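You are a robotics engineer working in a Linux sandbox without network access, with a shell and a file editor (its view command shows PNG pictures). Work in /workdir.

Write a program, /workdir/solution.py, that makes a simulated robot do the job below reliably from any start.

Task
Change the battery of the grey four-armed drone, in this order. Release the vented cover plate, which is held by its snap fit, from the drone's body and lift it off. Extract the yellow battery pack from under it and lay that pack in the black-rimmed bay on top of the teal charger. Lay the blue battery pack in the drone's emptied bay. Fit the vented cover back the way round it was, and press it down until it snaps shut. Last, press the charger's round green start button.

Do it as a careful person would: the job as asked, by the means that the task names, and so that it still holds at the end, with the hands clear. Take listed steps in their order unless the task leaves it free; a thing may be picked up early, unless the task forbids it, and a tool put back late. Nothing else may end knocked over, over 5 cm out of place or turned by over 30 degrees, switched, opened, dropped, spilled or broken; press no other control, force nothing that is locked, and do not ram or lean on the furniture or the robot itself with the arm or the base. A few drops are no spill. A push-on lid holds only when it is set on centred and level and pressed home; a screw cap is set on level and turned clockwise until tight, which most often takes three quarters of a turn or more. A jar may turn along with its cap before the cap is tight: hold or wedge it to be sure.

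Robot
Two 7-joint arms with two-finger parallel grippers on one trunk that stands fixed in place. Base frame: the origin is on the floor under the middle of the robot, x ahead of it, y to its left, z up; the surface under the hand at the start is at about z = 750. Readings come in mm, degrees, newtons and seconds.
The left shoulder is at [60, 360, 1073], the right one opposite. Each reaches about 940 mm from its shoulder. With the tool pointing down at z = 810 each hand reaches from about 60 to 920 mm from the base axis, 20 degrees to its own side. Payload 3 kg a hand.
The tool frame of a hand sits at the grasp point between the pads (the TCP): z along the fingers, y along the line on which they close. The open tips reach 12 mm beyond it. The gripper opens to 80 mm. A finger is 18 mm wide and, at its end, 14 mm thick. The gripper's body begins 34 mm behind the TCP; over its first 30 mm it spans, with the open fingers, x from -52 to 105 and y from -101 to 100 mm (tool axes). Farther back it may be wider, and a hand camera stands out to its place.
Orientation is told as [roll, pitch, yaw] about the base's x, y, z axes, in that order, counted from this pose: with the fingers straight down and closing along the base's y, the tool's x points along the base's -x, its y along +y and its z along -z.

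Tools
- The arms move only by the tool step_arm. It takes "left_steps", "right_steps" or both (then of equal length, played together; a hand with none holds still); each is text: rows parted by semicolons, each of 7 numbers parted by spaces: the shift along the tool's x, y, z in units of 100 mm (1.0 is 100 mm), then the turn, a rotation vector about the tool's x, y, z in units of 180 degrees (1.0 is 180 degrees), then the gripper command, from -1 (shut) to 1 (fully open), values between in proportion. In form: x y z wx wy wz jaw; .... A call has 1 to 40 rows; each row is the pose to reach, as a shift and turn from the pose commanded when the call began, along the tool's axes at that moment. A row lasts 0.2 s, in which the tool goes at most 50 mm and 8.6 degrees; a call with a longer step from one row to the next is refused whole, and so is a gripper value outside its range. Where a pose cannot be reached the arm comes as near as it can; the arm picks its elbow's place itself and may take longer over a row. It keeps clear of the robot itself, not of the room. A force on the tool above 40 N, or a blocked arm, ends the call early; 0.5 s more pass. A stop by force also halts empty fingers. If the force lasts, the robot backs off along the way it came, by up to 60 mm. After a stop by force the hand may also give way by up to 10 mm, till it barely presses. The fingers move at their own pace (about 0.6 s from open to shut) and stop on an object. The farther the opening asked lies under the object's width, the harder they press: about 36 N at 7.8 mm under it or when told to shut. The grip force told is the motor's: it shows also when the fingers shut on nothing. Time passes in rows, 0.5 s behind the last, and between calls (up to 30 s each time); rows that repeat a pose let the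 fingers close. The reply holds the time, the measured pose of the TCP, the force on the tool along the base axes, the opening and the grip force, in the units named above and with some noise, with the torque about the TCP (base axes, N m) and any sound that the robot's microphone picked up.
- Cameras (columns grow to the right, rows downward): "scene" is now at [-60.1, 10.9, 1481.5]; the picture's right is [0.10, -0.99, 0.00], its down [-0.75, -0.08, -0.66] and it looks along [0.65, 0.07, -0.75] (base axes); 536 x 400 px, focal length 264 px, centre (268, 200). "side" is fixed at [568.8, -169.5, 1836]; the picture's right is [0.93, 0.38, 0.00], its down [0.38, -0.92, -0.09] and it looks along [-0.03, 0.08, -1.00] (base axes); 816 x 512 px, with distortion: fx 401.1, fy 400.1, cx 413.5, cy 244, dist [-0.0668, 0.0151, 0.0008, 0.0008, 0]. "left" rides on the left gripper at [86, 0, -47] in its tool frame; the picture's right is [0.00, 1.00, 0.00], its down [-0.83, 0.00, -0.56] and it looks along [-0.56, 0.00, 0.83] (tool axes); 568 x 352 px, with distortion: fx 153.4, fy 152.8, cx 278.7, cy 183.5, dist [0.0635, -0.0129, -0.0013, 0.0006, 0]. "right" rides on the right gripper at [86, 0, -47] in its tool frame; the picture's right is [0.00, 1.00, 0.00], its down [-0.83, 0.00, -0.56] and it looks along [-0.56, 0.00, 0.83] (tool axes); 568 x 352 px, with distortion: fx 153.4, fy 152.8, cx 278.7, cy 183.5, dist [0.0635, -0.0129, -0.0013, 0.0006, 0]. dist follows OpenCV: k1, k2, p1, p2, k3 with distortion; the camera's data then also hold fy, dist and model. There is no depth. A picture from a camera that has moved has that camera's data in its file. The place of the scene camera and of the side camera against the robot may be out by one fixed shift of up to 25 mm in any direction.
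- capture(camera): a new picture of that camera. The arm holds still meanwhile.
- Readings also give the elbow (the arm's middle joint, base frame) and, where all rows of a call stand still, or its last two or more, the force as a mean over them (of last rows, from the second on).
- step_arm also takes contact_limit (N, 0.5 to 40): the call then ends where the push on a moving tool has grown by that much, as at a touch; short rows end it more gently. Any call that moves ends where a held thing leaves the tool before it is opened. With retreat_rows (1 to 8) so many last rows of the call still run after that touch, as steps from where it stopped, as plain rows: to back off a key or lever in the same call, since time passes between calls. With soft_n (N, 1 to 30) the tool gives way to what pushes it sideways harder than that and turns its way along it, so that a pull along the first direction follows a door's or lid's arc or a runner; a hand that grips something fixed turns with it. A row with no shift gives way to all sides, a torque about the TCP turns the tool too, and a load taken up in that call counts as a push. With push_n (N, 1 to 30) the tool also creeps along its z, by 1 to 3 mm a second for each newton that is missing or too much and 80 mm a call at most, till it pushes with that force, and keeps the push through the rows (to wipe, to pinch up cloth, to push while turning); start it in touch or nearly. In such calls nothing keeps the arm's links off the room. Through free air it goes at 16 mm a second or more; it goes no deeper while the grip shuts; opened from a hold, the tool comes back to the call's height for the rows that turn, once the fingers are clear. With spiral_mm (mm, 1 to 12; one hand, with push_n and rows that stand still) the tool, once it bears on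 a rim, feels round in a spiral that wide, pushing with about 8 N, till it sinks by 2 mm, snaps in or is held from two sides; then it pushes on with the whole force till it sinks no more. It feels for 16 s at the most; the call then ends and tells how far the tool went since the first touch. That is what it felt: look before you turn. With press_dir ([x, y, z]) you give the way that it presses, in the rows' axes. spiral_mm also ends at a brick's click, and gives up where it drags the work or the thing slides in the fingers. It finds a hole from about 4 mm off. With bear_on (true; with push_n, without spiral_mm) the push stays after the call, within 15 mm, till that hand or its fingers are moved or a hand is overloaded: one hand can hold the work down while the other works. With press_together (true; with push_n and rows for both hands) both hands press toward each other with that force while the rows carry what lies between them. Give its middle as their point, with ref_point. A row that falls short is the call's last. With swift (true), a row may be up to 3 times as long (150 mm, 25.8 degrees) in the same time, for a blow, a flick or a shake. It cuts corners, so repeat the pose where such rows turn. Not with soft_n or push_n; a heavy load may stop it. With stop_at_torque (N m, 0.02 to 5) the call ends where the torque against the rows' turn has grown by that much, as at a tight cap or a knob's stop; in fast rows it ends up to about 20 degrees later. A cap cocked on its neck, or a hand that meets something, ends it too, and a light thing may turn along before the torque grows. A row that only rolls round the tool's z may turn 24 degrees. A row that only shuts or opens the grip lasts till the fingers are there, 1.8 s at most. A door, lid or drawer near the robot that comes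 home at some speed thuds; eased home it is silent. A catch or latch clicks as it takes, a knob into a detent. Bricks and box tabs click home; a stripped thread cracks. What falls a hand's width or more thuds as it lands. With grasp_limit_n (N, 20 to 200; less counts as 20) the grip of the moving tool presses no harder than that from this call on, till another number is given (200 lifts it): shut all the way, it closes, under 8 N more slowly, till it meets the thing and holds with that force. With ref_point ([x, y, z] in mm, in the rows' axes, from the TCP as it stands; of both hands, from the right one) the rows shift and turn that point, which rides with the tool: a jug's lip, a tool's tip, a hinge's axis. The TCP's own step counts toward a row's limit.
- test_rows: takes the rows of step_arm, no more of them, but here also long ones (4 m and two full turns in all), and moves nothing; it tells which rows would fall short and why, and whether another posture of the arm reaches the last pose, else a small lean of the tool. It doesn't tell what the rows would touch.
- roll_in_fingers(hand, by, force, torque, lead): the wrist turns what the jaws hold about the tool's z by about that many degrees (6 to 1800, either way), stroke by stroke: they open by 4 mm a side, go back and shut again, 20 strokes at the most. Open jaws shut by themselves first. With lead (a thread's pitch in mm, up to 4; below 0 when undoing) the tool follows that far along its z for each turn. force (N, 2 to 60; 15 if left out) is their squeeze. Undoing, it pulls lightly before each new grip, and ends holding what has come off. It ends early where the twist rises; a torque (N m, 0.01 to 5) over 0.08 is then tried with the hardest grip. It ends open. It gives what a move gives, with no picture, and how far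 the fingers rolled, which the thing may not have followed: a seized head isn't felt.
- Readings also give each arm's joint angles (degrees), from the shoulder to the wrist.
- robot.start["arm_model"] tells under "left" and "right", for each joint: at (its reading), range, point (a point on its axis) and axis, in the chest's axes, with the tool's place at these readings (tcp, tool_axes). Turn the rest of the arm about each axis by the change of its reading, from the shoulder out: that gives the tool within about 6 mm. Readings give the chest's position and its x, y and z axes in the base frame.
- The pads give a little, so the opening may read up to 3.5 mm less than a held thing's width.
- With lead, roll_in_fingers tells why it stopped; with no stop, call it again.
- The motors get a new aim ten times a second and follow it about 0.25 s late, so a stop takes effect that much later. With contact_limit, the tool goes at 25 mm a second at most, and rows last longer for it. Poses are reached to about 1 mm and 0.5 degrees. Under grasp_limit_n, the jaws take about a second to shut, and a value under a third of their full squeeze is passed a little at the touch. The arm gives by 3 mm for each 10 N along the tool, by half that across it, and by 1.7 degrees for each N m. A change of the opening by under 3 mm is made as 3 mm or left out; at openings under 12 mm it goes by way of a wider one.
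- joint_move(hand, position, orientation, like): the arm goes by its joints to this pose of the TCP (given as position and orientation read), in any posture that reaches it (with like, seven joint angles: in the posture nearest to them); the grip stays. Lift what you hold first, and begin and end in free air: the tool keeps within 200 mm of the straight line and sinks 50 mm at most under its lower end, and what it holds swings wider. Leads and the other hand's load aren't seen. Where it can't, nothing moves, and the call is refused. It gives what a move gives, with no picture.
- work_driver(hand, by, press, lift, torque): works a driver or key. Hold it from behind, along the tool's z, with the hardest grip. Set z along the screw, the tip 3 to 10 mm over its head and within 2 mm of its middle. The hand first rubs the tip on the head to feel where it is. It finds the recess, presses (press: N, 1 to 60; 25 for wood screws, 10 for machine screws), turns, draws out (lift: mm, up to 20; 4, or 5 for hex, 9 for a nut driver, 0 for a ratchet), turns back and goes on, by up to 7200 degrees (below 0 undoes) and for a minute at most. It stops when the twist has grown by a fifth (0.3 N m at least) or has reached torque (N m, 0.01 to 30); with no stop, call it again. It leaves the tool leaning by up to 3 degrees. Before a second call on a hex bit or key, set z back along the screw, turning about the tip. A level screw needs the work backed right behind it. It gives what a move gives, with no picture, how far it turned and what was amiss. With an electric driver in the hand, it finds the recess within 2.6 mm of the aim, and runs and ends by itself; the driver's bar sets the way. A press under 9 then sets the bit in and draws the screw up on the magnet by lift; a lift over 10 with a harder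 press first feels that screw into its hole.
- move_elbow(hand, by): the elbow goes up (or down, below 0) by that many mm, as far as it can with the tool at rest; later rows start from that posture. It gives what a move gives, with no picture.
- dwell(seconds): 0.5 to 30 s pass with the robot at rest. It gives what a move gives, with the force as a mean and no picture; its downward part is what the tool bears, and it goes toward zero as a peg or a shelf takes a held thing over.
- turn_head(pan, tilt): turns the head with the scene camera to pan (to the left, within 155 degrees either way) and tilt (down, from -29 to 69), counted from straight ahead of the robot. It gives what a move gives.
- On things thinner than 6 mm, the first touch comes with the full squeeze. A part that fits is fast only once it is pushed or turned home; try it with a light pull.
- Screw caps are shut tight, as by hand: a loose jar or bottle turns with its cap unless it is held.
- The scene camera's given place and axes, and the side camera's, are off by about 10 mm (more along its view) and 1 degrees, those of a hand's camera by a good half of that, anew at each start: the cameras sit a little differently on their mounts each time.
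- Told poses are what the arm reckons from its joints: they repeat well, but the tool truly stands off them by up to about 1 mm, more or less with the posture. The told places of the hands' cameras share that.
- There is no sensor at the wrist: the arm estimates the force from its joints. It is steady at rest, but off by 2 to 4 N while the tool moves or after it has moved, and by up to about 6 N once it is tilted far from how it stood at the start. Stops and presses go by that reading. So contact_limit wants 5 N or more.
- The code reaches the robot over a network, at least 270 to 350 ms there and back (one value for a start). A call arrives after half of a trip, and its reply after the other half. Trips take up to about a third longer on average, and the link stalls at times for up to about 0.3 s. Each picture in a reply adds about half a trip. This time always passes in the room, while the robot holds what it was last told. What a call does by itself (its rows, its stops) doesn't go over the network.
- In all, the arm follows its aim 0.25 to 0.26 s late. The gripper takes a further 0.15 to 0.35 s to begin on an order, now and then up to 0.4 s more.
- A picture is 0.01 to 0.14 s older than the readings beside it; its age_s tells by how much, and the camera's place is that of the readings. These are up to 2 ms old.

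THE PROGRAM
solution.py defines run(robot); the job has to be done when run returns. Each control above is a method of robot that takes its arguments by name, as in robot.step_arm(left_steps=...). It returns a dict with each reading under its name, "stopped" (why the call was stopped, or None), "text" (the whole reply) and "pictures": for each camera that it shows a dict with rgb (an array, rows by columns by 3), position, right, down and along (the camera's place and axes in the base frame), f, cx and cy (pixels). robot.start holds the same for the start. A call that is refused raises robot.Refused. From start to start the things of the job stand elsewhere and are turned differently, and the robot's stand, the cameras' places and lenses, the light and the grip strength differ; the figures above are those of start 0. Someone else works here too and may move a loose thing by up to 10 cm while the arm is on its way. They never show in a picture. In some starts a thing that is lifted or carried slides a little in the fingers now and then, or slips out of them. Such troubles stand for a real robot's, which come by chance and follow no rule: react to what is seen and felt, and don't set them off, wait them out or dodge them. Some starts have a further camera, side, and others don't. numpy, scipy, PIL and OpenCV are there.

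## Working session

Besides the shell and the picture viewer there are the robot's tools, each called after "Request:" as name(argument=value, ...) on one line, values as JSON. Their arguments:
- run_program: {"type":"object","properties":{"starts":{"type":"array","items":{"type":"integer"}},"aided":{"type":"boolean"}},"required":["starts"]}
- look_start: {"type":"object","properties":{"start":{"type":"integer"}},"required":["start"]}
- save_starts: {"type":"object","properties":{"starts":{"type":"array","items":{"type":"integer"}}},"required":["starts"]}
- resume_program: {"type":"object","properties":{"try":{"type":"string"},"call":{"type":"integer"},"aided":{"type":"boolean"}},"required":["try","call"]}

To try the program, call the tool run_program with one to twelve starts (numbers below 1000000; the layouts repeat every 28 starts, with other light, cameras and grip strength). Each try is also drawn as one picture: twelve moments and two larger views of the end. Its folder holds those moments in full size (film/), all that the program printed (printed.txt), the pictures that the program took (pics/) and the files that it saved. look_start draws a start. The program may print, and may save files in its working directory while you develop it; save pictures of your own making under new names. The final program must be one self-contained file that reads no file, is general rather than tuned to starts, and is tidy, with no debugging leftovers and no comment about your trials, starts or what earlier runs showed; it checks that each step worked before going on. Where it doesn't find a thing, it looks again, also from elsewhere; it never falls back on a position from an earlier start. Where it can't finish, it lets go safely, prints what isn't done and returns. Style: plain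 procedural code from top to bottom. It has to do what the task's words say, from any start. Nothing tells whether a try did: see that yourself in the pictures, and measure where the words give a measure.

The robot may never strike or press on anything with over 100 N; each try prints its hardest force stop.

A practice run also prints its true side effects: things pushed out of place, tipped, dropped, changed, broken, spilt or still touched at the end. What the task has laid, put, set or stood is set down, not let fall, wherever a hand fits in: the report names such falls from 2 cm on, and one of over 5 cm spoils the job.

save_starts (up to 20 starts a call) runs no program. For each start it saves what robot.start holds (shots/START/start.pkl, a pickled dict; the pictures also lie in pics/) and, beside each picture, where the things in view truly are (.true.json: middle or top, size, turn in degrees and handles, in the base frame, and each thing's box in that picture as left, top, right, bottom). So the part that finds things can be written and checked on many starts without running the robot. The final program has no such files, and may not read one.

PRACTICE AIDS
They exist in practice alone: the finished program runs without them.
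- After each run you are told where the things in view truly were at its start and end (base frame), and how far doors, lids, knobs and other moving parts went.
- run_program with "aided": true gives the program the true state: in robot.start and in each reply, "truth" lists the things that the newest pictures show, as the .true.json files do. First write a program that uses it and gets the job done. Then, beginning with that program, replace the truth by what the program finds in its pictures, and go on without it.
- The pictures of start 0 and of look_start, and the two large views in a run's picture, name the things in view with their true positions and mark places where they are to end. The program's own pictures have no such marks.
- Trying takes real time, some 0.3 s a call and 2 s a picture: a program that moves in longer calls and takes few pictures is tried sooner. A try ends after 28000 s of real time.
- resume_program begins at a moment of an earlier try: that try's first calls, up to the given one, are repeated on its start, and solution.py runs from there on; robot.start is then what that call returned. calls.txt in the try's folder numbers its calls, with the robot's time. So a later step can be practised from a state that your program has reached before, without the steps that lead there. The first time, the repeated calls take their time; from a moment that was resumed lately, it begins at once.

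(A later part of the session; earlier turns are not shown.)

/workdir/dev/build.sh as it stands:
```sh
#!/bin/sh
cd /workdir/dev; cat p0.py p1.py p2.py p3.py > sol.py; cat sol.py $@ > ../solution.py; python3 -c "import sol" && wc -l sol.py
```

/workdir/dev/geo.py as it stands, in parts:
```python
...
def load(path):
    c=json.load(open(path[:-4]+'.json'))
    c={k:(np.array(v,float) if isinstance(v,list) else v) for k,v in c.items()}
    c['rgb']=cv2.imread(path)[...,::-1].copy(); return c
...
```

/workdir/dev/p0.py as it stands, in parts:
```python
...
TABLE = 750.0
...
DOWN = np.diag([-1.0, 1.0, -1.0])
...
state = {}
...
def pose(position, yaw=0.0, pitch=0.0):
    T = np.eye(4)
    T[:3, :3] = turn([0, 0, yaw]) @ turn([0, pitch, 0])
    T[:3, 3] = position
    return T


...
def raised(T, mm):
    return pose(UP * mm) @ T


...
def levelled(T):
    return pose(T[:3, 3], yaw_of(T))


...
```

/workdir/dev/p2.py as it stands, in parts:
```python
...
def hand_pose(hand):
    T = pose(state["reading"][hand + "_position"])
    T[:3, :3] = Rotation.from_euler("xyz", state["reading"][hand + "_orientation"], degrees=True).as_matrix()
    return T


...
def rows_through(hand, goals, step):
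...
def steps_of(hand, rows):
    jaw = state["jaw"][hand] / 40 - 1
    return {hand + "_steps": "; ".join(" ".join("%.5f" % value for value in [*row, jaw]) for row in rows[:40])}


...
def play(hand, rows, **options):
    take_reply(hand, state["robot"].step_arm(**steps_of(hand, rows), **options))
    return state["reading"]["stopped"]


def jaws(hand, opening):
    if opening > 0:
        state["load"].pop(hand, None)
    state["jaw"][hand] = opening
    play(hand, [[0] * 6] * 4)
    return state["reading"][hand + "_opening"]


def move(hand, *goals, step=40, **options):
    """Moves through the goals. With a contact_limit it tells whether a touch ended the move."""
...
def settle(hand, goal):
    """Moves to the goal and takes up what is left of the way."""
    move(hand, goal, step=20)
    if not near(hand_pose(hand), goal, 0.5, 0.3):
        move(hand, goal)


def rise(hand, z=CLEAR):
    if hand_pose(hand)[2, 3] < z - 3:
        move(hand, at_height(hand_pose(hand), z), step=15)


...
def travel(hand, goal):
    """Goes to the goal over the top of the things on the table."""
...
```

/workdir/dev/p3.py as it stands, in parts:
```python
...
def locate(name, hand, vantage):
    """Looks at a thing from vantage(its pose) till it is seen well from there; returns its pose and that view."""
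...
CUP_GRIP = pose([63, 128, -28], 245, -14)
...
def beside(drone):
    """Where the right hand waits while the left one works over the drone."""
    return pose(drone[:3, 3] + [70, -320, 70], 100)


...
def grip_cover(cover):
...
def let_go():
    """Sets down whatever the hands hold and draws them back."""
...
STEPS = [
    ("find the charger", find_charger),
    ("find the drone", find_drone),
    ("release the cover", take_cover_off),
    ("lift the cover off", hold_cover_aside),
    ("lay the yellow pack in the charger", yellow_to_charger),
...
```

View /workdir/v/a.png

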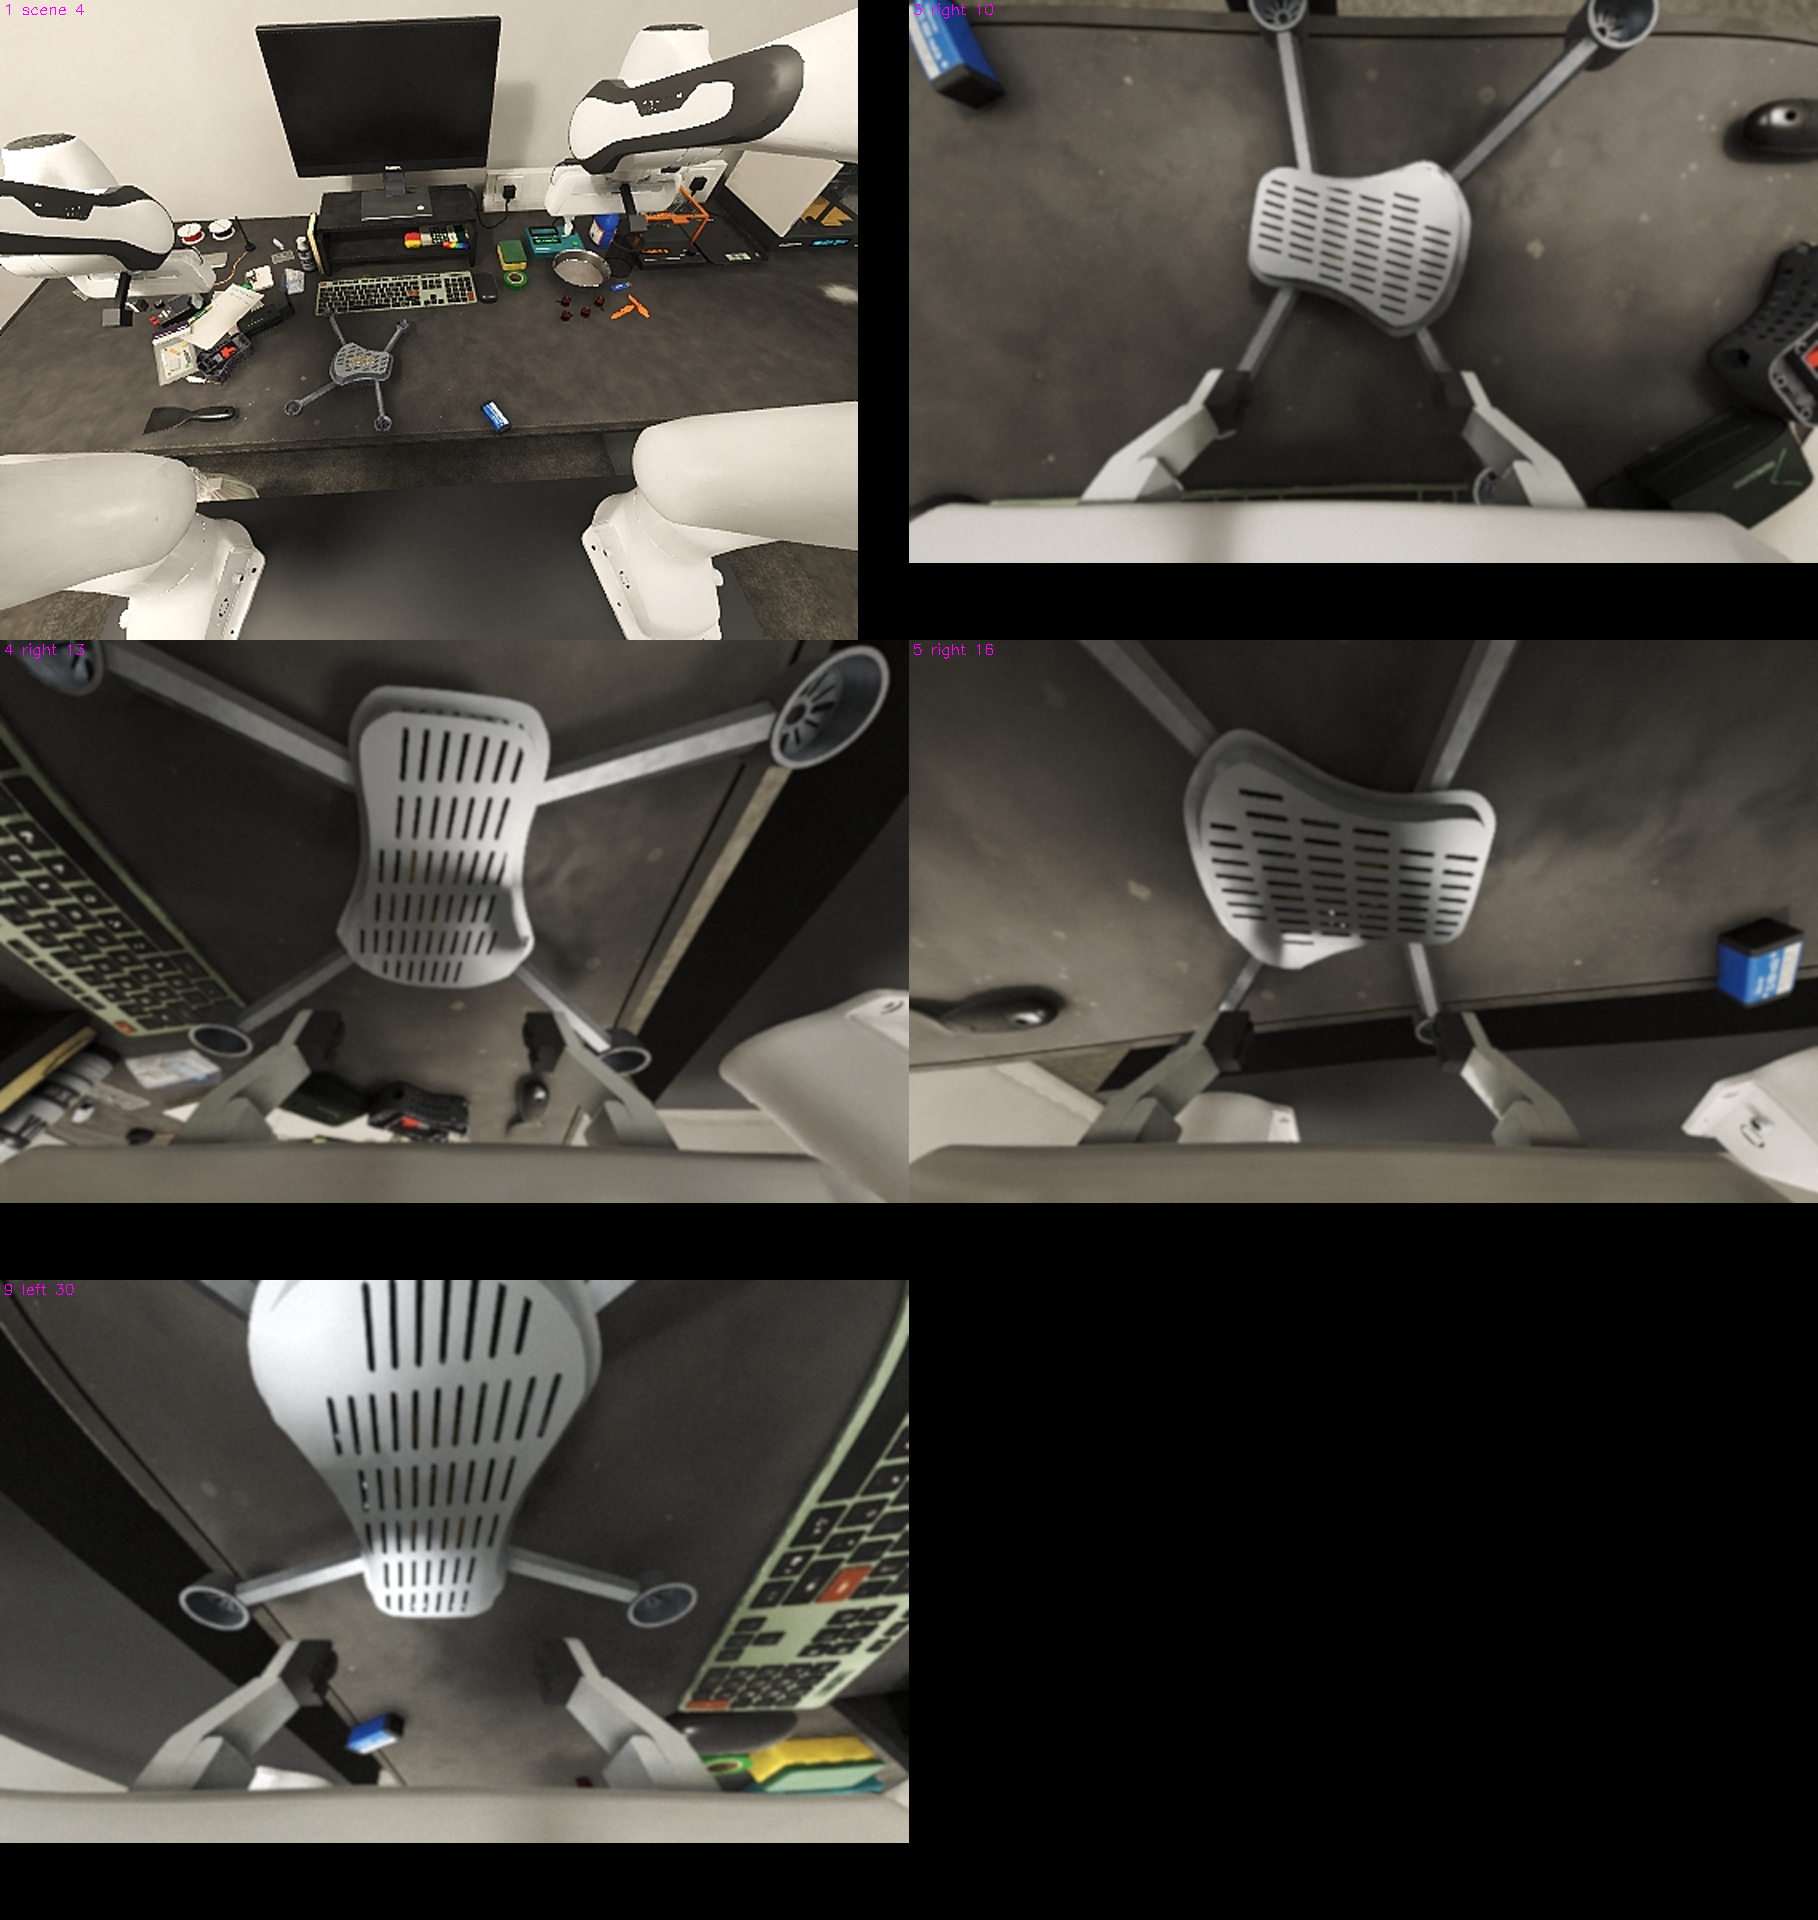

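```bash
cd /workdir/dev; cat > x1.py <<'E'

def tr(tag):
    r=state['robot'].capture(camera='left'); t={x['name']:x for x in r['truth']}; R=state['reading']
    print(tag,'L',R['left_position'][2],R['left_force'],R['left_opening'],'R',R['right_position'][2],R['right_force'],R['right_opening'],state['sounds'],(R['stopped'] or '')[:30],'|',*[(t[n]['tilt'],t[n]['foot_top_z'],t[n]['centre'][:2]) for n in ('drone frame','vented cover') if n in t])
def run(robot):
    state.update(robot=robot, reading=robot.start, jaw={"left": 0, "right": 56}, load={}, known={}, sounds="", table=TABLE, mount={c: np.zeros(6) for c in ("left", "right", "scene")})
    drone=pose([415,169,804],-102.2)
    u=np.array([40-63.7,38-128.5,0]); u/=np.linalg.norm(u)
    for pitch in (-14,-22):
      for d in (15,28,40,55):
        for z in (-14,):
            G=drone@pose(np.array([63.7,128.5,z])+d*u,255,pitch)
            print(pitch,d,robot.test_rows(**steps_of('right',rows_through('right',[G@pose([0,0,30]),G],20)))['text'][:230])
    G=drone@pose(np.array([63.7,128.5,-14])+28*u,255,-14)
    jaws('right',0)
    move('right',G@pose([0,0,30]),G@pose([0,0,8]),step=10); tr('over')
    play('right',[[0]*6]*8,push_n=22,bear_on=True,press_dir=[-0.24,0,0.97]); tr('press'); print(state['reading']['text'][:400])
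    for k in range(8):
        play('left',[[0,0,-.015,0,0,0],[0,0,-.03,0,0,0],[0,0,-.03,0,0,0],[0,0,-.03,0,0,0]]); tr(k)
        if 'pop' in state['sounds']: break
    robot.capture(camera='right'); robot.capture(camera='scene')
E
./build.sh x1.py
```

```text
886 sol.py
```

Request:
resume_program(try="017_start1", call=41, aided=true)

```text
start 1: the program crashed; ended at 79 s after 10 calls; force stops 0; side effects: drone frame is still touched; drone frame/cap is still touched; picture: runs/019_start1/film.png
truly, at the start (base frame, mm): drone frame middle [415.0, 187.0, 780.0], turned -90.0 degrees; yellow battery pack middle [415.0, 169.0, 790.0], turned -90.0 degrees; charger bay top [862.0, -344.0, 780.0], turned -90.0 degrees; blue battery pack middle [413.0, -232.0, 760.0], turned -125.0 degrees; drone battery bay top [415.0, 169.0, 753.0], turned -102.0 degrees; charger start button middle [796.0, -420.0, 782.0], slid to -0.0 (shut 0.0, open 2.0); vented cover middle [419.0, 171.0, 796.0], turned -90.0 degrees; space key middle [615.0, 167.0, 755.0], slid to -0.0 (shut 0.0, open 1.0); left alt key middle [612.0, 237.0, 755.0], slid to -0.0 (shut 0.0, open 1.0); letter v key middle [632.0, 196.0, 756.0], slid to -0.0 (shut 0.0, open 1.0); letter c key middle [631.0, 214.0, 756.0], slid to -0.0 (shut 0.0, open 1.0); letter b key middle [632.0, 177.0, 756.0], slid to -0.0 (shut 0.0, open 1.0); function key middle [611.0, 262.0, 755.0], slid to -0.0 (shut 0.0, open 1.0); letter x key middle [630.0, 233.0, 756.0], slid to -0.0 (shut 0.0, open 1.0); letter n key middle [633.0, 159.0, 756.0], slid to -0.0 (shut 0.0, open 1.0); letter z key middle [629.0, 251.0, 756.0], slid to -0.0 (shut 0.0, open 1.0)
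truly, at the end (base frame, mm): drone frame middle [410.0, 190.0, 780.0], turned -91.0 degrees; yellow battery pack middle [410.0, 172.0, 790.0], turned -91.0 degrees; charger bay top [862.0, -344.0, 780.0], turned -90.0 degrees; blue battery pack middle [413.0, -232.0, 760.0], turned -125.0 degrees; drone battery bay top [410.0, 172.0, 753.0], turned -104.0 degrees; charger start button middle [796.0, -420.0, 782.0], slid to -0.0 (shut 0.0, open 2.0); vented cover middle [414.0, 173.0, 796.0], turned -91.0 degrees; right alt key middle [617.0, 98.0, 755.0], slid to -0.0 (shut 0.0, open 1.0); menu key middle [618.0, 73.0, 755.0], slid to -0.0 (shut 0.0, open 1.0); right control key middle [619.0, 48.0, 755.0], slid to -0.0 (shut 0.0, open 1.0); slash key middle [636.0, 85.0, 756.0], slid to -0.0 (shut 0.0, open 1.0); dot key middle [635.0, 104.0, 756.0], slid to -0.0 (shut 0.0, open 1.0); right shift key middle [637.0, 55.0, 756.0], slid to -0.0 (shut 0.0, open 1.0); comma key middle [634.0, 122.0, 756.0], slid to -0.0 (shut 0.0, open 1.0); left arrow key middle [620.0, 18.0, 755.0], slid to -0.0 (shut 0.0, open 1.0); space key middle [615.0, 167.0, 755.0], slid to -0.0 (shut 0.0, open 1.0)
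truly, parts that move: charger start button slides from 0 (shut) to 2 (open) mm: -0 at the start, -0 to -0 on the way, -0 at the end; space key slides from 0 (shut) to 1 (open) mm: -0 at the start, -0 to -0 on the way, -0 at the end; left alt key slides from 0 (shut) to 1 (open) mm: -0 at the start, -0 to -0 on the way, -0 at the end; letter v key slides from 0 (shut) to 1 (open) mm: -0 at the start, -0 to -0 on the way, -0 at the end; letter c key slides from 0 (shut) to 1 (open) mm: -0 at the start, -0 to -0 on the way, -0 at the end; letter b key slides from 0 (shut) to 1 (open) mm: -0 at the start, -0 to -0 on the way, -0 at the end; function key slides from 0 (shut) to 1 (open) mm: -0 at the start, -0 to -0 on the way, -0 at the end; letter x key slides from 0 (shut) to 1 (open) mm: -0 at the start, -0 to -0 on the way, -0 at the end
-14 15 every row is in reach
-14 28 every row is in reach
-14 40 every row is in reach
-14 55 every row is in reach
-22 15 every row is in reach
-22 28 every row is in reach
-22 40 every row is in reach
-22 55 every row is in reach
Traceback (most recent call last):
  File "solution.py", line 902, in run
    move('right',G@pose([0,0,30]),G@pose([0,0,8]),step=10); tr('over')
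    ~~~~^^^^^^^^^^^^^^^^^^^^^^^^^^^^^^^^^^^^^^^^^^^^^^^^^^
  File "solution.py", line 411, in move
    raise Setback(f"the {hand} arm can't reach that far")
<run_path>.Setback: the right arm can't reach that far
```

```bash
cd /workdir/runs/019_start1; tail -12 calls.txt | cut -c1-600; ls film; sed -n 40,44p ../017_start1/calls.txt | cut -c1-300
```

```text
40 70.1 s step_arm
41 72.1 s step_arm
42 72.5 s test_rows
43 72.8 s test_rows
44 73.1 s test_rows
45 73.5 s test_rows
46 73.8 s test_rows
47 74.2 s test_rows
48 74.5 s test_rows
49 74.8 s test_rows
50 77.0 s step_arm
51 78.8 s step_arm
00_0s.png
01_5s.png
02_16s.png
03_23s.png
04_29s.png
05_34s.png
06_51s.png
07_56s.png
08_63s.png
09_70s.png
10_77s.png
11_79s.png
40 70.1 s step_arm
41 72.1 s step_arm
42 75.7 s step_arm
43 77.7 s step_arm
44 81.2 s step_arm
```

View /workdir/runs/019_start1/film.png

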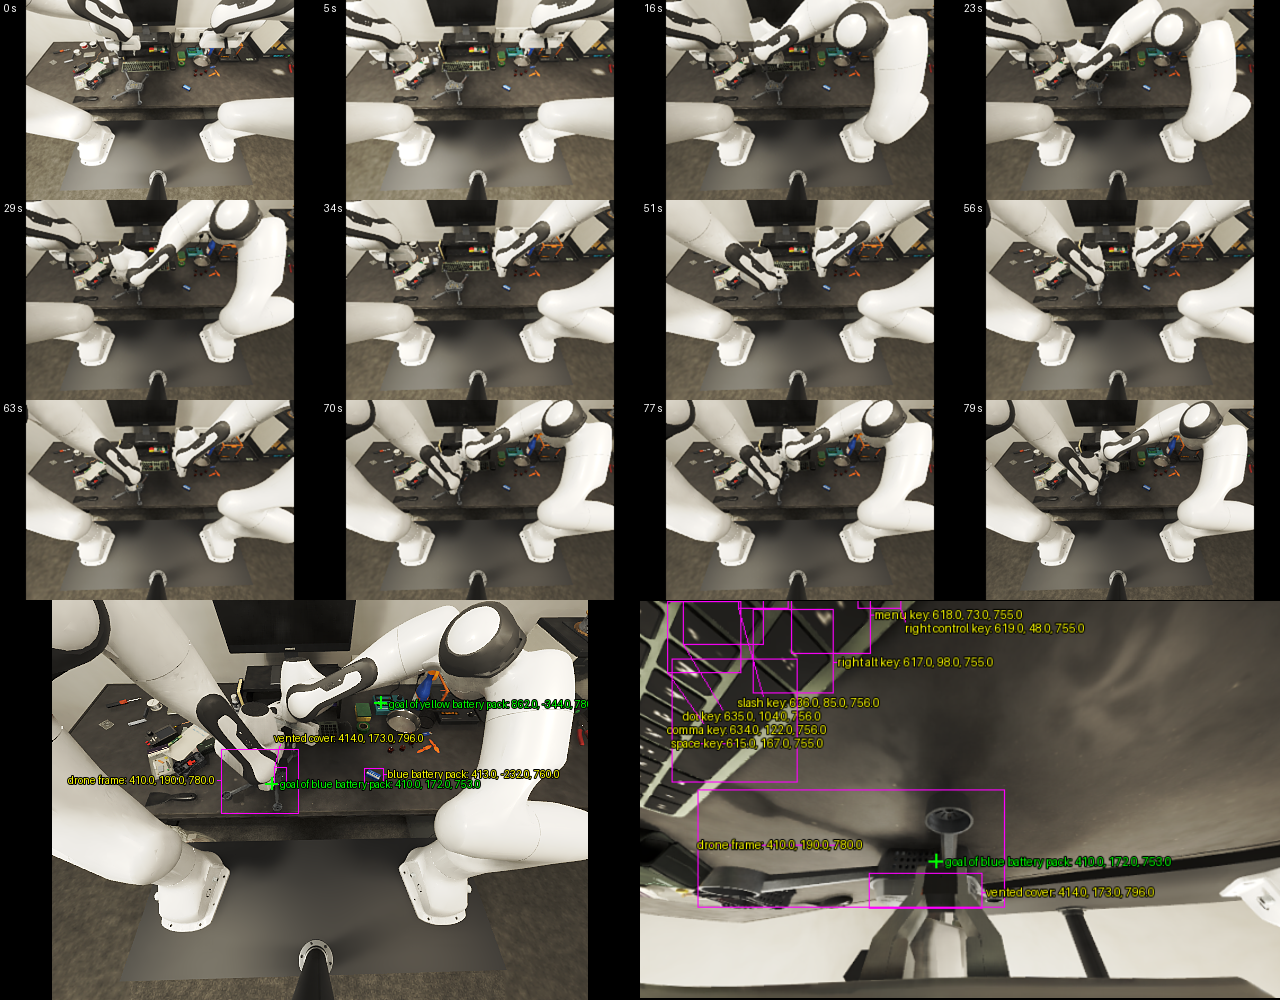

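```bash
cd /workdir/dev; cat > res.py <<'E'
"""res.py run call [exp.py]: builds a solution that resumes with the state saved at that step"""
import pickle,glob,sys,base64,os
S=pickle.load(open(glob.glob('/workdir/runs/'+sys.argv[1])[0]+'/snap.pkl','rb')); print(sorted(S))
call=int(sys.argv[2])
notes=open('/workdir/runs/'+sys.argv[1]+'/notes.txt').read().split('\n')
words=[l[3:].rsplit(' @',1)[0] for l in notes if l.startswith('== ') and l.endswith('@%d'%call)][-1]
src='''
_SAVED=pickle.loads(__import__('base64').b64decode(%r)); COUNT[0]=%d; _WORDS=%r
def tr(tag):
    r=state['robot'].capture(camera='left'); t={x['name']:x for x in r.get('truth',[])}; R=state['reading']
    print(tag,'L',R['left_position'][2],R['left_force'],R['left_opening'],'R',R['right_position'][2],R['right_force'],R['right_opening'],state['sounds'],(R['stopped'] or '')[:16],'|',*[(t[n]['tilt'],t[n]['foot_top_z']) for n in ('drone frame','vented cover') if n in t])
def experiment():
    work(STEPS[[w for w,_ in STEPS].index(_WORDS):])
def _run(robot):
    state.update(_SAVED,robot=robot,reading=robot.start); experiment()
'''%(base64.b64encode(S[call]),call,words)
open('/workdir/dev/_res.py','w').write(src)
os.system('/workdir/dev/build.sh dbg.py _res.py '+' '.join(sys.argv[3:]))
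E
python3 - <<'E'
import re
s=open('/workdir/dev/p3.py').read()
i=s.index('def run(robot):')
s=s[:i]+'''def work(steps):
    for number, (words, step) in enumerate(steps):
        for _ in range(5):
            try:
                step()
                break
            except (Setback, state["robot"].Refused) as why:
                print(f"Trying to {words}: {why}.")
        else:
            let_go()
            print("Not done: " + "; ".join(words for words, _ in steps[number:]) + ".")
            return
    print("The battery is changed and the charger started.")


def run(robot):
    state.update(robot=robot, reading=robot.start, jaw={"left": 80, "right": 80}, load={}, known={}, sounds="", table=TABLE,
                 mount={camera: np.zeros(6) for camera in ("left", "right", "scene")})
    work(STEPS)
'''
open('/workdir/dev/p3.py','w').write(s)
E
cat > x2.py <<'E'

def rel(hand,d,n=2,hold=2,**o):
    T=hand_pose(hand); v=DOWN@T[:3,:3].T@np.array(d,float)/100
    play(hand,[[*v*(k+1)/n,0,0,0] for k in range(n)]+[[*v,0,0,0]]*hold,**o)
def show(tag):
    R=state['reading']; print('  ',tag,'L',R['left_position'][2],R['left_force'],R['left_opening'],'R',R['right_position'][2],R['right_force'],R['right_wrist_torque'],state['sounds'],(R['stopped'] or '')[:16])
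def experiment():
  for mode in ('side','slow','fast','press','torque','slow'):
    print(mode)
    jaws("left", 80)
    cover = levelled(locate("cover", "left", over_cover)[0])
    drone = state["known"]["drone"] = cover @ np.linalg.inv(state["link"])
    cup = drone @ CUP_GRIP
    jaws("right", 56); travel("right", cup @ pose([0, 0, 60])); state["sounds"] = ""
    grip_cover(cover); grip=hand_pose('left')
    move("right", cup, step=10); show('down'); jaws('right',0); show('shut')
    if mode=='side':
        d=(cover[:3,3]-cup[:3,3])*[1,1,0]; d/=np.linalg.norm(d)
        for k in range(4):
            rel('left',1.5*d); show(k)
            if 'pop' in state['sounds']: break
        if 'pop' not in state['sounds']: move('left',grip)
    if mode=='press': play('right',[[0]*6]*6,push_n=20,bear_on=True,press_dir=[-0.24,0,0.97]); show('p')
    if mode=='torque': move('right',cup@pose([0,0,0],0,3),step=2); show('t')
    if mode=='fast': rel('left',[0,0,10],1); show('f')
    for k in range(12):
        if 'pop' in state['sounds']: break
        rel('left',[0,0,1.5]); show(k)
    tr('end')
    jaws("right", 56); move("right", hand_pose("right") @ pose([0, 0, 70]), beside(drone))
    move('left',raised(grip,1),step=2,contact_limit=6); jaws('left',80)
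    cover, _ = locate("cover", "left", over_cover)
    jaws("left", 0); settle("left", levelled(cover) @ pose([0, 0, 20])); state['sounds']=''
    move("left", levelled(cover) @ pose([0, 0, 2]), step=2, contact_limit=12); show('press'); rise('left')
E
python3 res.py 017_start1 30 x2.py
```

```text
890 sol.py
[0, 1, 30, 49, 67, 69, 88, 93, 98, 103]
```

Request:
resume_program(try="017_start1", call=30, aided=true)

```text
start 1: the program crashed; ended at 228 s after 109 calls; force stops 1, the hardest at 40 N; side effects: drone frame is still touched; drone frame/cap is still touched; picture: runs/020_start1/film.png
truly, at the start (base frame, mm): drone frame middle [415.0, 187.0, 780.0], turned -90.0 degrees; yellow battery pack middle [415.0, 169.0, 790.0], turned -90.0 degrees; charger bay top [862.0, -344.0, 780.0], turned -90.0 degrees; blue battery pack middle [413.0, -232.0, 760.0], turned -125.0 degrees; drone battery bay top [415.0, 169.0, 753.0], turned -102.0 degrees; charger start button middle [796.0, -420.0, 782.0], slid to -0.0 (shut 0.0, open 2.0); vented cover middle [419.0, 171.0, 796.0], turned -90.0 degrees; space key middle [615.0, 167.0, 755.0], slid to -0.0 (shut 0.0, open 1.0); left alt key middle [612.0, 237.0, 755.0], slid to -0.0 (shut 0.0, open 1.0); letter v key middle [632.0, 196.0, 756.0], slid to -0.0 (shut 0.0, open 1.0); letter c key middle [631.0, 214.0, 756.0], slid to -0.0 (shut 0.0, open 1.0); letter b key middle [632.0, 177.0, 756.0], slid to -0.0 (shut 0.0, open 1.0); function key middle [611.0, 262.0, 755.0], slid to -0.0 (shut 0.0, open 1.0); letter x key middle [630.0, 233.0, 756.0], slid to -0.0 (shut 0.0, open 1.0); letter n key middle [633.0, 159.0, 756.0], slid to -0.0 (shut 0.0, open 1.0); letter z key middle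 [629.0, 251.0, 756.0], slid to -0.0 (shut 0.0, open 1.0)
truly, at the end (base frame, mm): drone frame middle [413.0, 187.0, 781.0], turned -90.0 degrees; yellow battery pack middle [415.0, 169.0, 791.0], turned -91.0 degrees; charger bay top [862.0, -344.0, 780.0], turned -90.0 degrees; blue battery pack middle [413.0, -232.0, 760.0], turned -125.0 degrees; drone battery bay top [412.0, 170.0, 754.0], turned -103.0 degrees; charger start button middle [796.0, -420.0, 782.0], slid to -0.0 (shut 0.0, open 2.0); vented cover middle [418.0, 171.0, 798.0], turned -92.0 degrees; menu key middle [618.0, 73.0, 755.0], slid to -0.0 (shut 0.0, open 1.0); right alt key middle [617.0, 98.0, 755.0], slid to -0.0 (shut 0.0, open 1.0); right control key middle [619.0, 48.0, 755.0], slid to -0.0 (shut 0.0, open 1.0); slash key middle [636.0, 85.0, 756.0], slid to -0.0 (shut 0.0, open 1.0); left arrow key middle [620.0, 18.0, 755.0], slid to -0.0 (shut 0.0, open 1.0); dot key middle [635.0, 104.0, 756.0], slid to -0.0 (shut 0.0, open 1.0); right shift key middle [637.0, 55.0, 756.0], slid to -0.0 (shut 0.0, open 1.0); comma key middle [634.0, 122.0, 756.0], slid to -0.0 (shut 0.0, open 1.0); down arrow key middle [621.0, 0.0, 755.0], slid to -0.0 (shut 0.0, open 1.0)
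truly, parts that move: charger start button slides from 0 (shut) to 2 (open) mm: -0 at the start, -0 to -0 on the way, -0 at the end; space key slides from 0 (shut) to 1 (open) mm: -0 at the start, -0 to -0 on the way, -0 at the end; left alt key slides from 0 (shut) to 1 (open) mm: -0 at the start, -0 to -0 on the way, -0 at the end; letter v key slides from 0 (shut) to 1 (open) mm: -0 at the start, -0 to -0 on the way, -0 at the end; letter c key slides from 0 (shut) to 1 (open) mm: -0 at the start, -0 to -0 on the way, -0 at the end; letter b key slides from 0 (shut) to 1 (open) mm: -0 at the start, -0 to -0 on the way, -0 at the end; function key slides from 0 (shut) to 1 (open) mm: -0 at the start, -0 to -0 on the way, -0 at the end; letter x key slides from 0 (shut) to 1 (open) mm: -0 at the start, -0 to -0 on the way, -0 at the end
 1.7] [0.03, 0.21, -0.09]  
   shut L 799.2 [-1.6, 3.3, -0.1] 69.6 R 778.7 [0.8, -5.0, 1.4] [0.43, 0.26, 0.22]  
   0 L 799.5 [-1.2, 2.7, -2.6] 69.6 R 778.8 [1.1, -3.1, 2.1] [0.01, 0.29, 0.25]  
   1 L 800.6 [-0.3, 1.8, -4.5] 69.6 R 779.3 [0.8, -3.0, 2.9] [0.17, 0.32, 0.16]  
   2 L 803.4 [0.6, -1.1, -2.1] 69.6 R 778.8 [1.1, 0.0, 0.3] [-0.13, -0.02, 0.12] pop 
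end L 803.4 [0.6, -1.1, -2.1] 69.6 R 778.8 [1.1, 0.0, 0.3] 31.9 pop  | (0, [750.0, 811.0]) (0, [793.0, 809.0])
   press L 817.6 [0.5, 0.2, 2.7] 0.0 R 877.0 [-0.5, 0.6, 0.7] [-0.11, -0.08, -0.03] snap stopped in row 9
fast
   down L 799.7 [-2.2, 1.7, -1.6] 69.6 R 778.4 [2.9, -3.2, 2.4] [0.16, 0.12, -0.11]  
   shut L 799.9 [-3.0, 0.4, -0.6] 69.6 R 778.8 [2.9, -0.6, 1.4] [0.07, 0.08, -0.13]  
   f L 809.7 [0.1, -0.4, -0.4] 69.6 R 778.4 [0.1, 1.0, 0.6] [-0.07, 0.1, -0.16] pop 
end L 809.7 [0.1, -0.4, -0.4] 69.6 R 778.4 [0.1, 1.0, 0.6] 31.9 pop  | (0, [750.0, 811.0]) (0, [798.0, 816.0])
   press L 815.9 [1.4, 0.1, -0.7] 0.0 R 875.9 [0.5, 0.2, 0.9] [-0.13, 0.0, -0.07] snap stopped in row 8
press
   down L 797.1 [-1.6, 0.7, 0.8] 72.5 R 776.8 [3.6, -1.2, 3.0] [-0.21, 0.24, 0.1]  
   shut L 797.1 [-0.8, 0.1, -0.6] 72.5 R 776.7 [3.0, -0.6, 1.8] [-0.36, 0.07, -0.03]  
   p L 798.1 [-1.9, 0.8, 3.0] 69.6 R 772.0 [10.3, -6.4, 13.7] [-0.24, 0.22, 0.01] pop 
end L 798.1 [-1.9, 0.8, 3.0] 69.6 R 772.0 [10.3, -6.4, 13.7] 31.7 pop  | (3, [742.0, 823.0]) (2, [786.0, 809.0])
Traceback (most recent call last):
  File "solution.py", line 938, in run
    try: _run(_Robot(robot))
         ~~~~^^^^^^^^^^^^^^^
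  File "solution.py", line 949, in _run
    state.update(_SAVED,robot=robot,reading=robot.start); experiment()
                                                          ~~~~~~~~~~^^
  File "solution.py", line 979, in experiment
    jaws("right", 56); move("right", hand_pose("right") @ pose([0, 0, 70]), beside(drone))
                       ~~~~^^^^^^^^^^^^^^^^^^^^^^^^^^^^^^^^^^^^^^^^^^^^^^^^^^^^^^^^^^^^^^^
  File "solution.py", line 407, in move
    raise Setback(f"the {hand} arm was stopped: {stopped}")
<run_path>.Setback: the right arm was stopped: stopped in row 2 (left hand): the force on the tool passed its limit at 40 N (the readings are from after the stop); the commanded pose is now the measured one
```

```bash
cd /workdir/runs/020_start1; head -22 printed.txt; sed -n '/^[0-9]* .*step_ right \[5[23]/p' notes.txt | cut -c1-200 | tail -8; tail -12 notes.txt | cut -c1-200
```

```text
side
   down L 797.7 [-0.9, 0.2, -0.5] 69.6 R 776.5 [3.7, -3.7, 2.3] [0.17, 0.29, -0.05]  
   shut L 797.8 [-0.7, 2.1, 1.7] 69.8 R 776.2 [3.4, -3.3, 1.6] [0.39, 0.04, -0.18]  
   0 L 798.3 [0.5, -0.3, 0.3] 69.8 R 776.3 [2.9, -2.7, 1.9] [0.2, 0.26, -0.23]  
   1 L 797.9 [5.0, 0.3, 0.0] 69.8 R 776.3 [-0.2, -1.7, 2.3] [0.09, 0.46, -0.18]  
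   2 L 798.3 [5.5, -3.3, -0.9] 69.8 R 776.5 [-3.0, 0.0, 2.3] [0.41, 0.09, -0.26]  
   3 L 798.2 [7.8, -3.6, -1.4] 69.8 R 776.8 [-4.1, 2.1, 1.7] [0.14, -0.11, -0.39]  
   0 L 798.7 [-0.3, 0.6, -2.5] 69.8 R 776.6 [-0.7, -0.7, -0.1] [0.17, 0.26, -0.31]  
   1 L 799.8 [-0.5, 1.2, -4.1] 69.8 R 777.4 [-0.4, -2.3, 2.2] [0.19, 0.66, -0.27]  
   2 L 800.9 [1.2, 1.0, -6.4] 69.8 R 777.9 [-0.6, -3.2, 3.9] [0.32, 0.49, -0.29] pop 
end L 800.9 [1.2, 1.0, -6.4] 69.8 R 777.9 [-0.6, -3.2, 3.9] 31.9 pop  | (0, [752.0, 815.0]) (0, [790.0, 807.0])
   press L 817.6 [1.2, -1.7, -0.6] 0.0 R 874.9 [-0.6, 0.9, 0.6] [-0.2, -0.05, -0.06] snap stopped in row 8
slow
   down L 799.2 [-2.0, 1.1, -0.2] 69.4 R 778.8 [3.4, -1.5, 1.7] [0.03, 0.21, -0.09]  
   shut L 799.2 [-1.6, 3.3, -0.1] 69.6 R 778.7 [0.8, -5.0, 1.4] [0.43, 0.26, 0.22]  
   0 L 799.5 [-1.2, 2.7, -2.6] 69.6 R 778.8 [1.1, -3.1, 2.1] [0.01, 0.29, 0.25]  
   1 L 800.6 [-0.3, 1.8, -4.5] 69.6 R 779.3 [0.8, -3.0, 2.9] [0.17, 0.32, 0.16]  
   2 L 803.4 [0.6, -1.1, -2.1] 69.6 R 778.8 [1.1, 0.0, 0.3] [-0.13, -0.02, 0.12] pop 
end L 803.4 [0.6, -1.1, -2.1] 69.6 R 778.8 [1.1, 0.0, 0.3] 31.9 pop  | (0, [750.0, 811.0]) (0, [793.0, 809.0])
   press L 817.6 [0.5, 0.2, 2.7] 0.0 R 877.0 [-0.5, 0.6, 0.7] [-0.11, -0.08, -0.03] snap stopped in row 9
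fast
   down L 799.7 [-2.2, 1.7, -1.6] 69.6 R 778.4 [2.9, -3.2, 2.4] [0.16, 0.12, -0.11]  
110 180s step_ right [523.4, 80.8, 777.3] [-0.1, -13.9, 142.3] F[0.2, -0.7, 0.7] o55.9 j[0, 56, 46, 101, -35, 44, -83]  
111 181s step_ right [536.6, 70.0, 845.6] [-0.2, -13.8, 142.4] F[0.7, 0.3, -0.2] o55.9 j[-6, 51, 52, 102, -32, 50, -85]  
129 207s step_ right [534.7, 69.9, 834.2] [0.3, -13.9, 142.0] F[0.1, -0.2, 1.2] o55.9 j[-5, 51, 50, 102, -32, 49, -85]  
134 220s step_ right [523.8, 78.8, 776.8] [0.0, -14.4, 141.6] F[3.6, -1.2, 3.0] o55.9 j[-1, 56, 46, 101, -35, 44, -83]  
135 222s step_ right [524.1, 78.7, 776.7] [0.1, -14.3, 141.4] F[3.0, -0.6, 1.8] o31.9 j[-1, 56, 45, 101, -35, 44, -83]  
136 224s step_ right [524.7, 79.4, 772.0] [0.1, -14.3, 141.1] F[10.3, -6.4, 13.7] o31.7 j[0, 57, 45, 100, -35, 43, -82] pop 
138 227s step_ right [520.2, 82.2, 764.7] [-0.1, -14.8, 141.4] F[5.9, -4.4, 3.9] o55.7 j[0, 57, 45, 100, -35, 42, -82]  
139 228s step_ right [522.3, 78.1, 783.5] [0.0, -14.6, 141.4] F[0.3, -0.1, 0.5] o55.9 j[-1, 55, 46, 101, -34, 44, -83]  stopped in row 2 (left hand): the force on the tool passed its limit a
127 205s step_ right [482.2, -148.8, 875.9] [0.2, -0.1, 99.9] F[-0.2, 0.1, 1.2] o55.9 j[-30, 13, 55, 142, -21, 31, -58]  
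129 207s step_ right [534.7, 69.9, 834.2] [0.3, -13.9, 142.0] F[0.1, -0.2, 1.2] o55.9 j[-5, 51, 50, 102, -32, 49, -85]  
130 209s step_ left [405.6, 141.2, 815.0] [0.1, 0.0, -101.9] F[1.4, -1.6, 0.2] o79.9 j[14, 10, 15, 153, -10, 15, -61]  
131 210s step_ left [405.7, 140.1, 816.3] [0.1, 0.0, -101.9] F[-0.6, -0.8, -0.8] o79.9 j[14, 10, 16, 153, -10, 16, -61]  
132 212s step_ left [404.9, 141.1, 797.1] [0.0, 0.3, -101.5] F[0.4, -0.4, 0.7] o79.9 j[16, 14, 12, 153, -14, 13, -58]  
133 218s step_ left [404.9, 141.2, 797.1] [0.0, 0.2, -101.5] F[0.5, -1.0, -1.4] o72.5 j[16, 14, 13, 153, -14, 13, -58]  
134 220s step_ right [523.8, 78.8, 776.8] [0.0, -14.4, 141.6] F[3.6, -1.2, 3.0] o55.9 j[-1, 56, 46, 101, -35, 44, -83]  
135 222s step_ right [524.1, 78.7, 776.7] [0.1, -14.3, 141.4] F[3.0, -0.6, 1.8] o31.9 j[-1, 56, 45, 101, -35, 44, -83]  
136 224s step_ right [524.7, 79.4, 772.0] [0.1, -14.3, 141.1] F[10.3, -6.4, 13.7] o31.7 j[0, 57, 45, 100, -35, 43, -82] pop 
137 capture left #10 yellow [412, 170, 792] -90 t3 blue ba[413, -232, 760] -125 t0 drone b[409, 171, 755] -102 tNone vented [417, 171, 798] -92 t2
138 227s step_ right [520.2, 82.2, 764.7] [-0.1, -14.8, 141.4] F[5.9, -4.4, 3.9] o55.7 j[0, 57, 45, 100, -35, 42, -82]  
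139 228s step_ right [522.3, 78.1, 783.5] [0.0, -14.6, 141.4] F[0.3, -0.1, 0.5] o55.9 j[-1, 55, 46, 101, -34, 44, -83]  stopped in row 2 (left hand): the force on the tool passed its limit a
```

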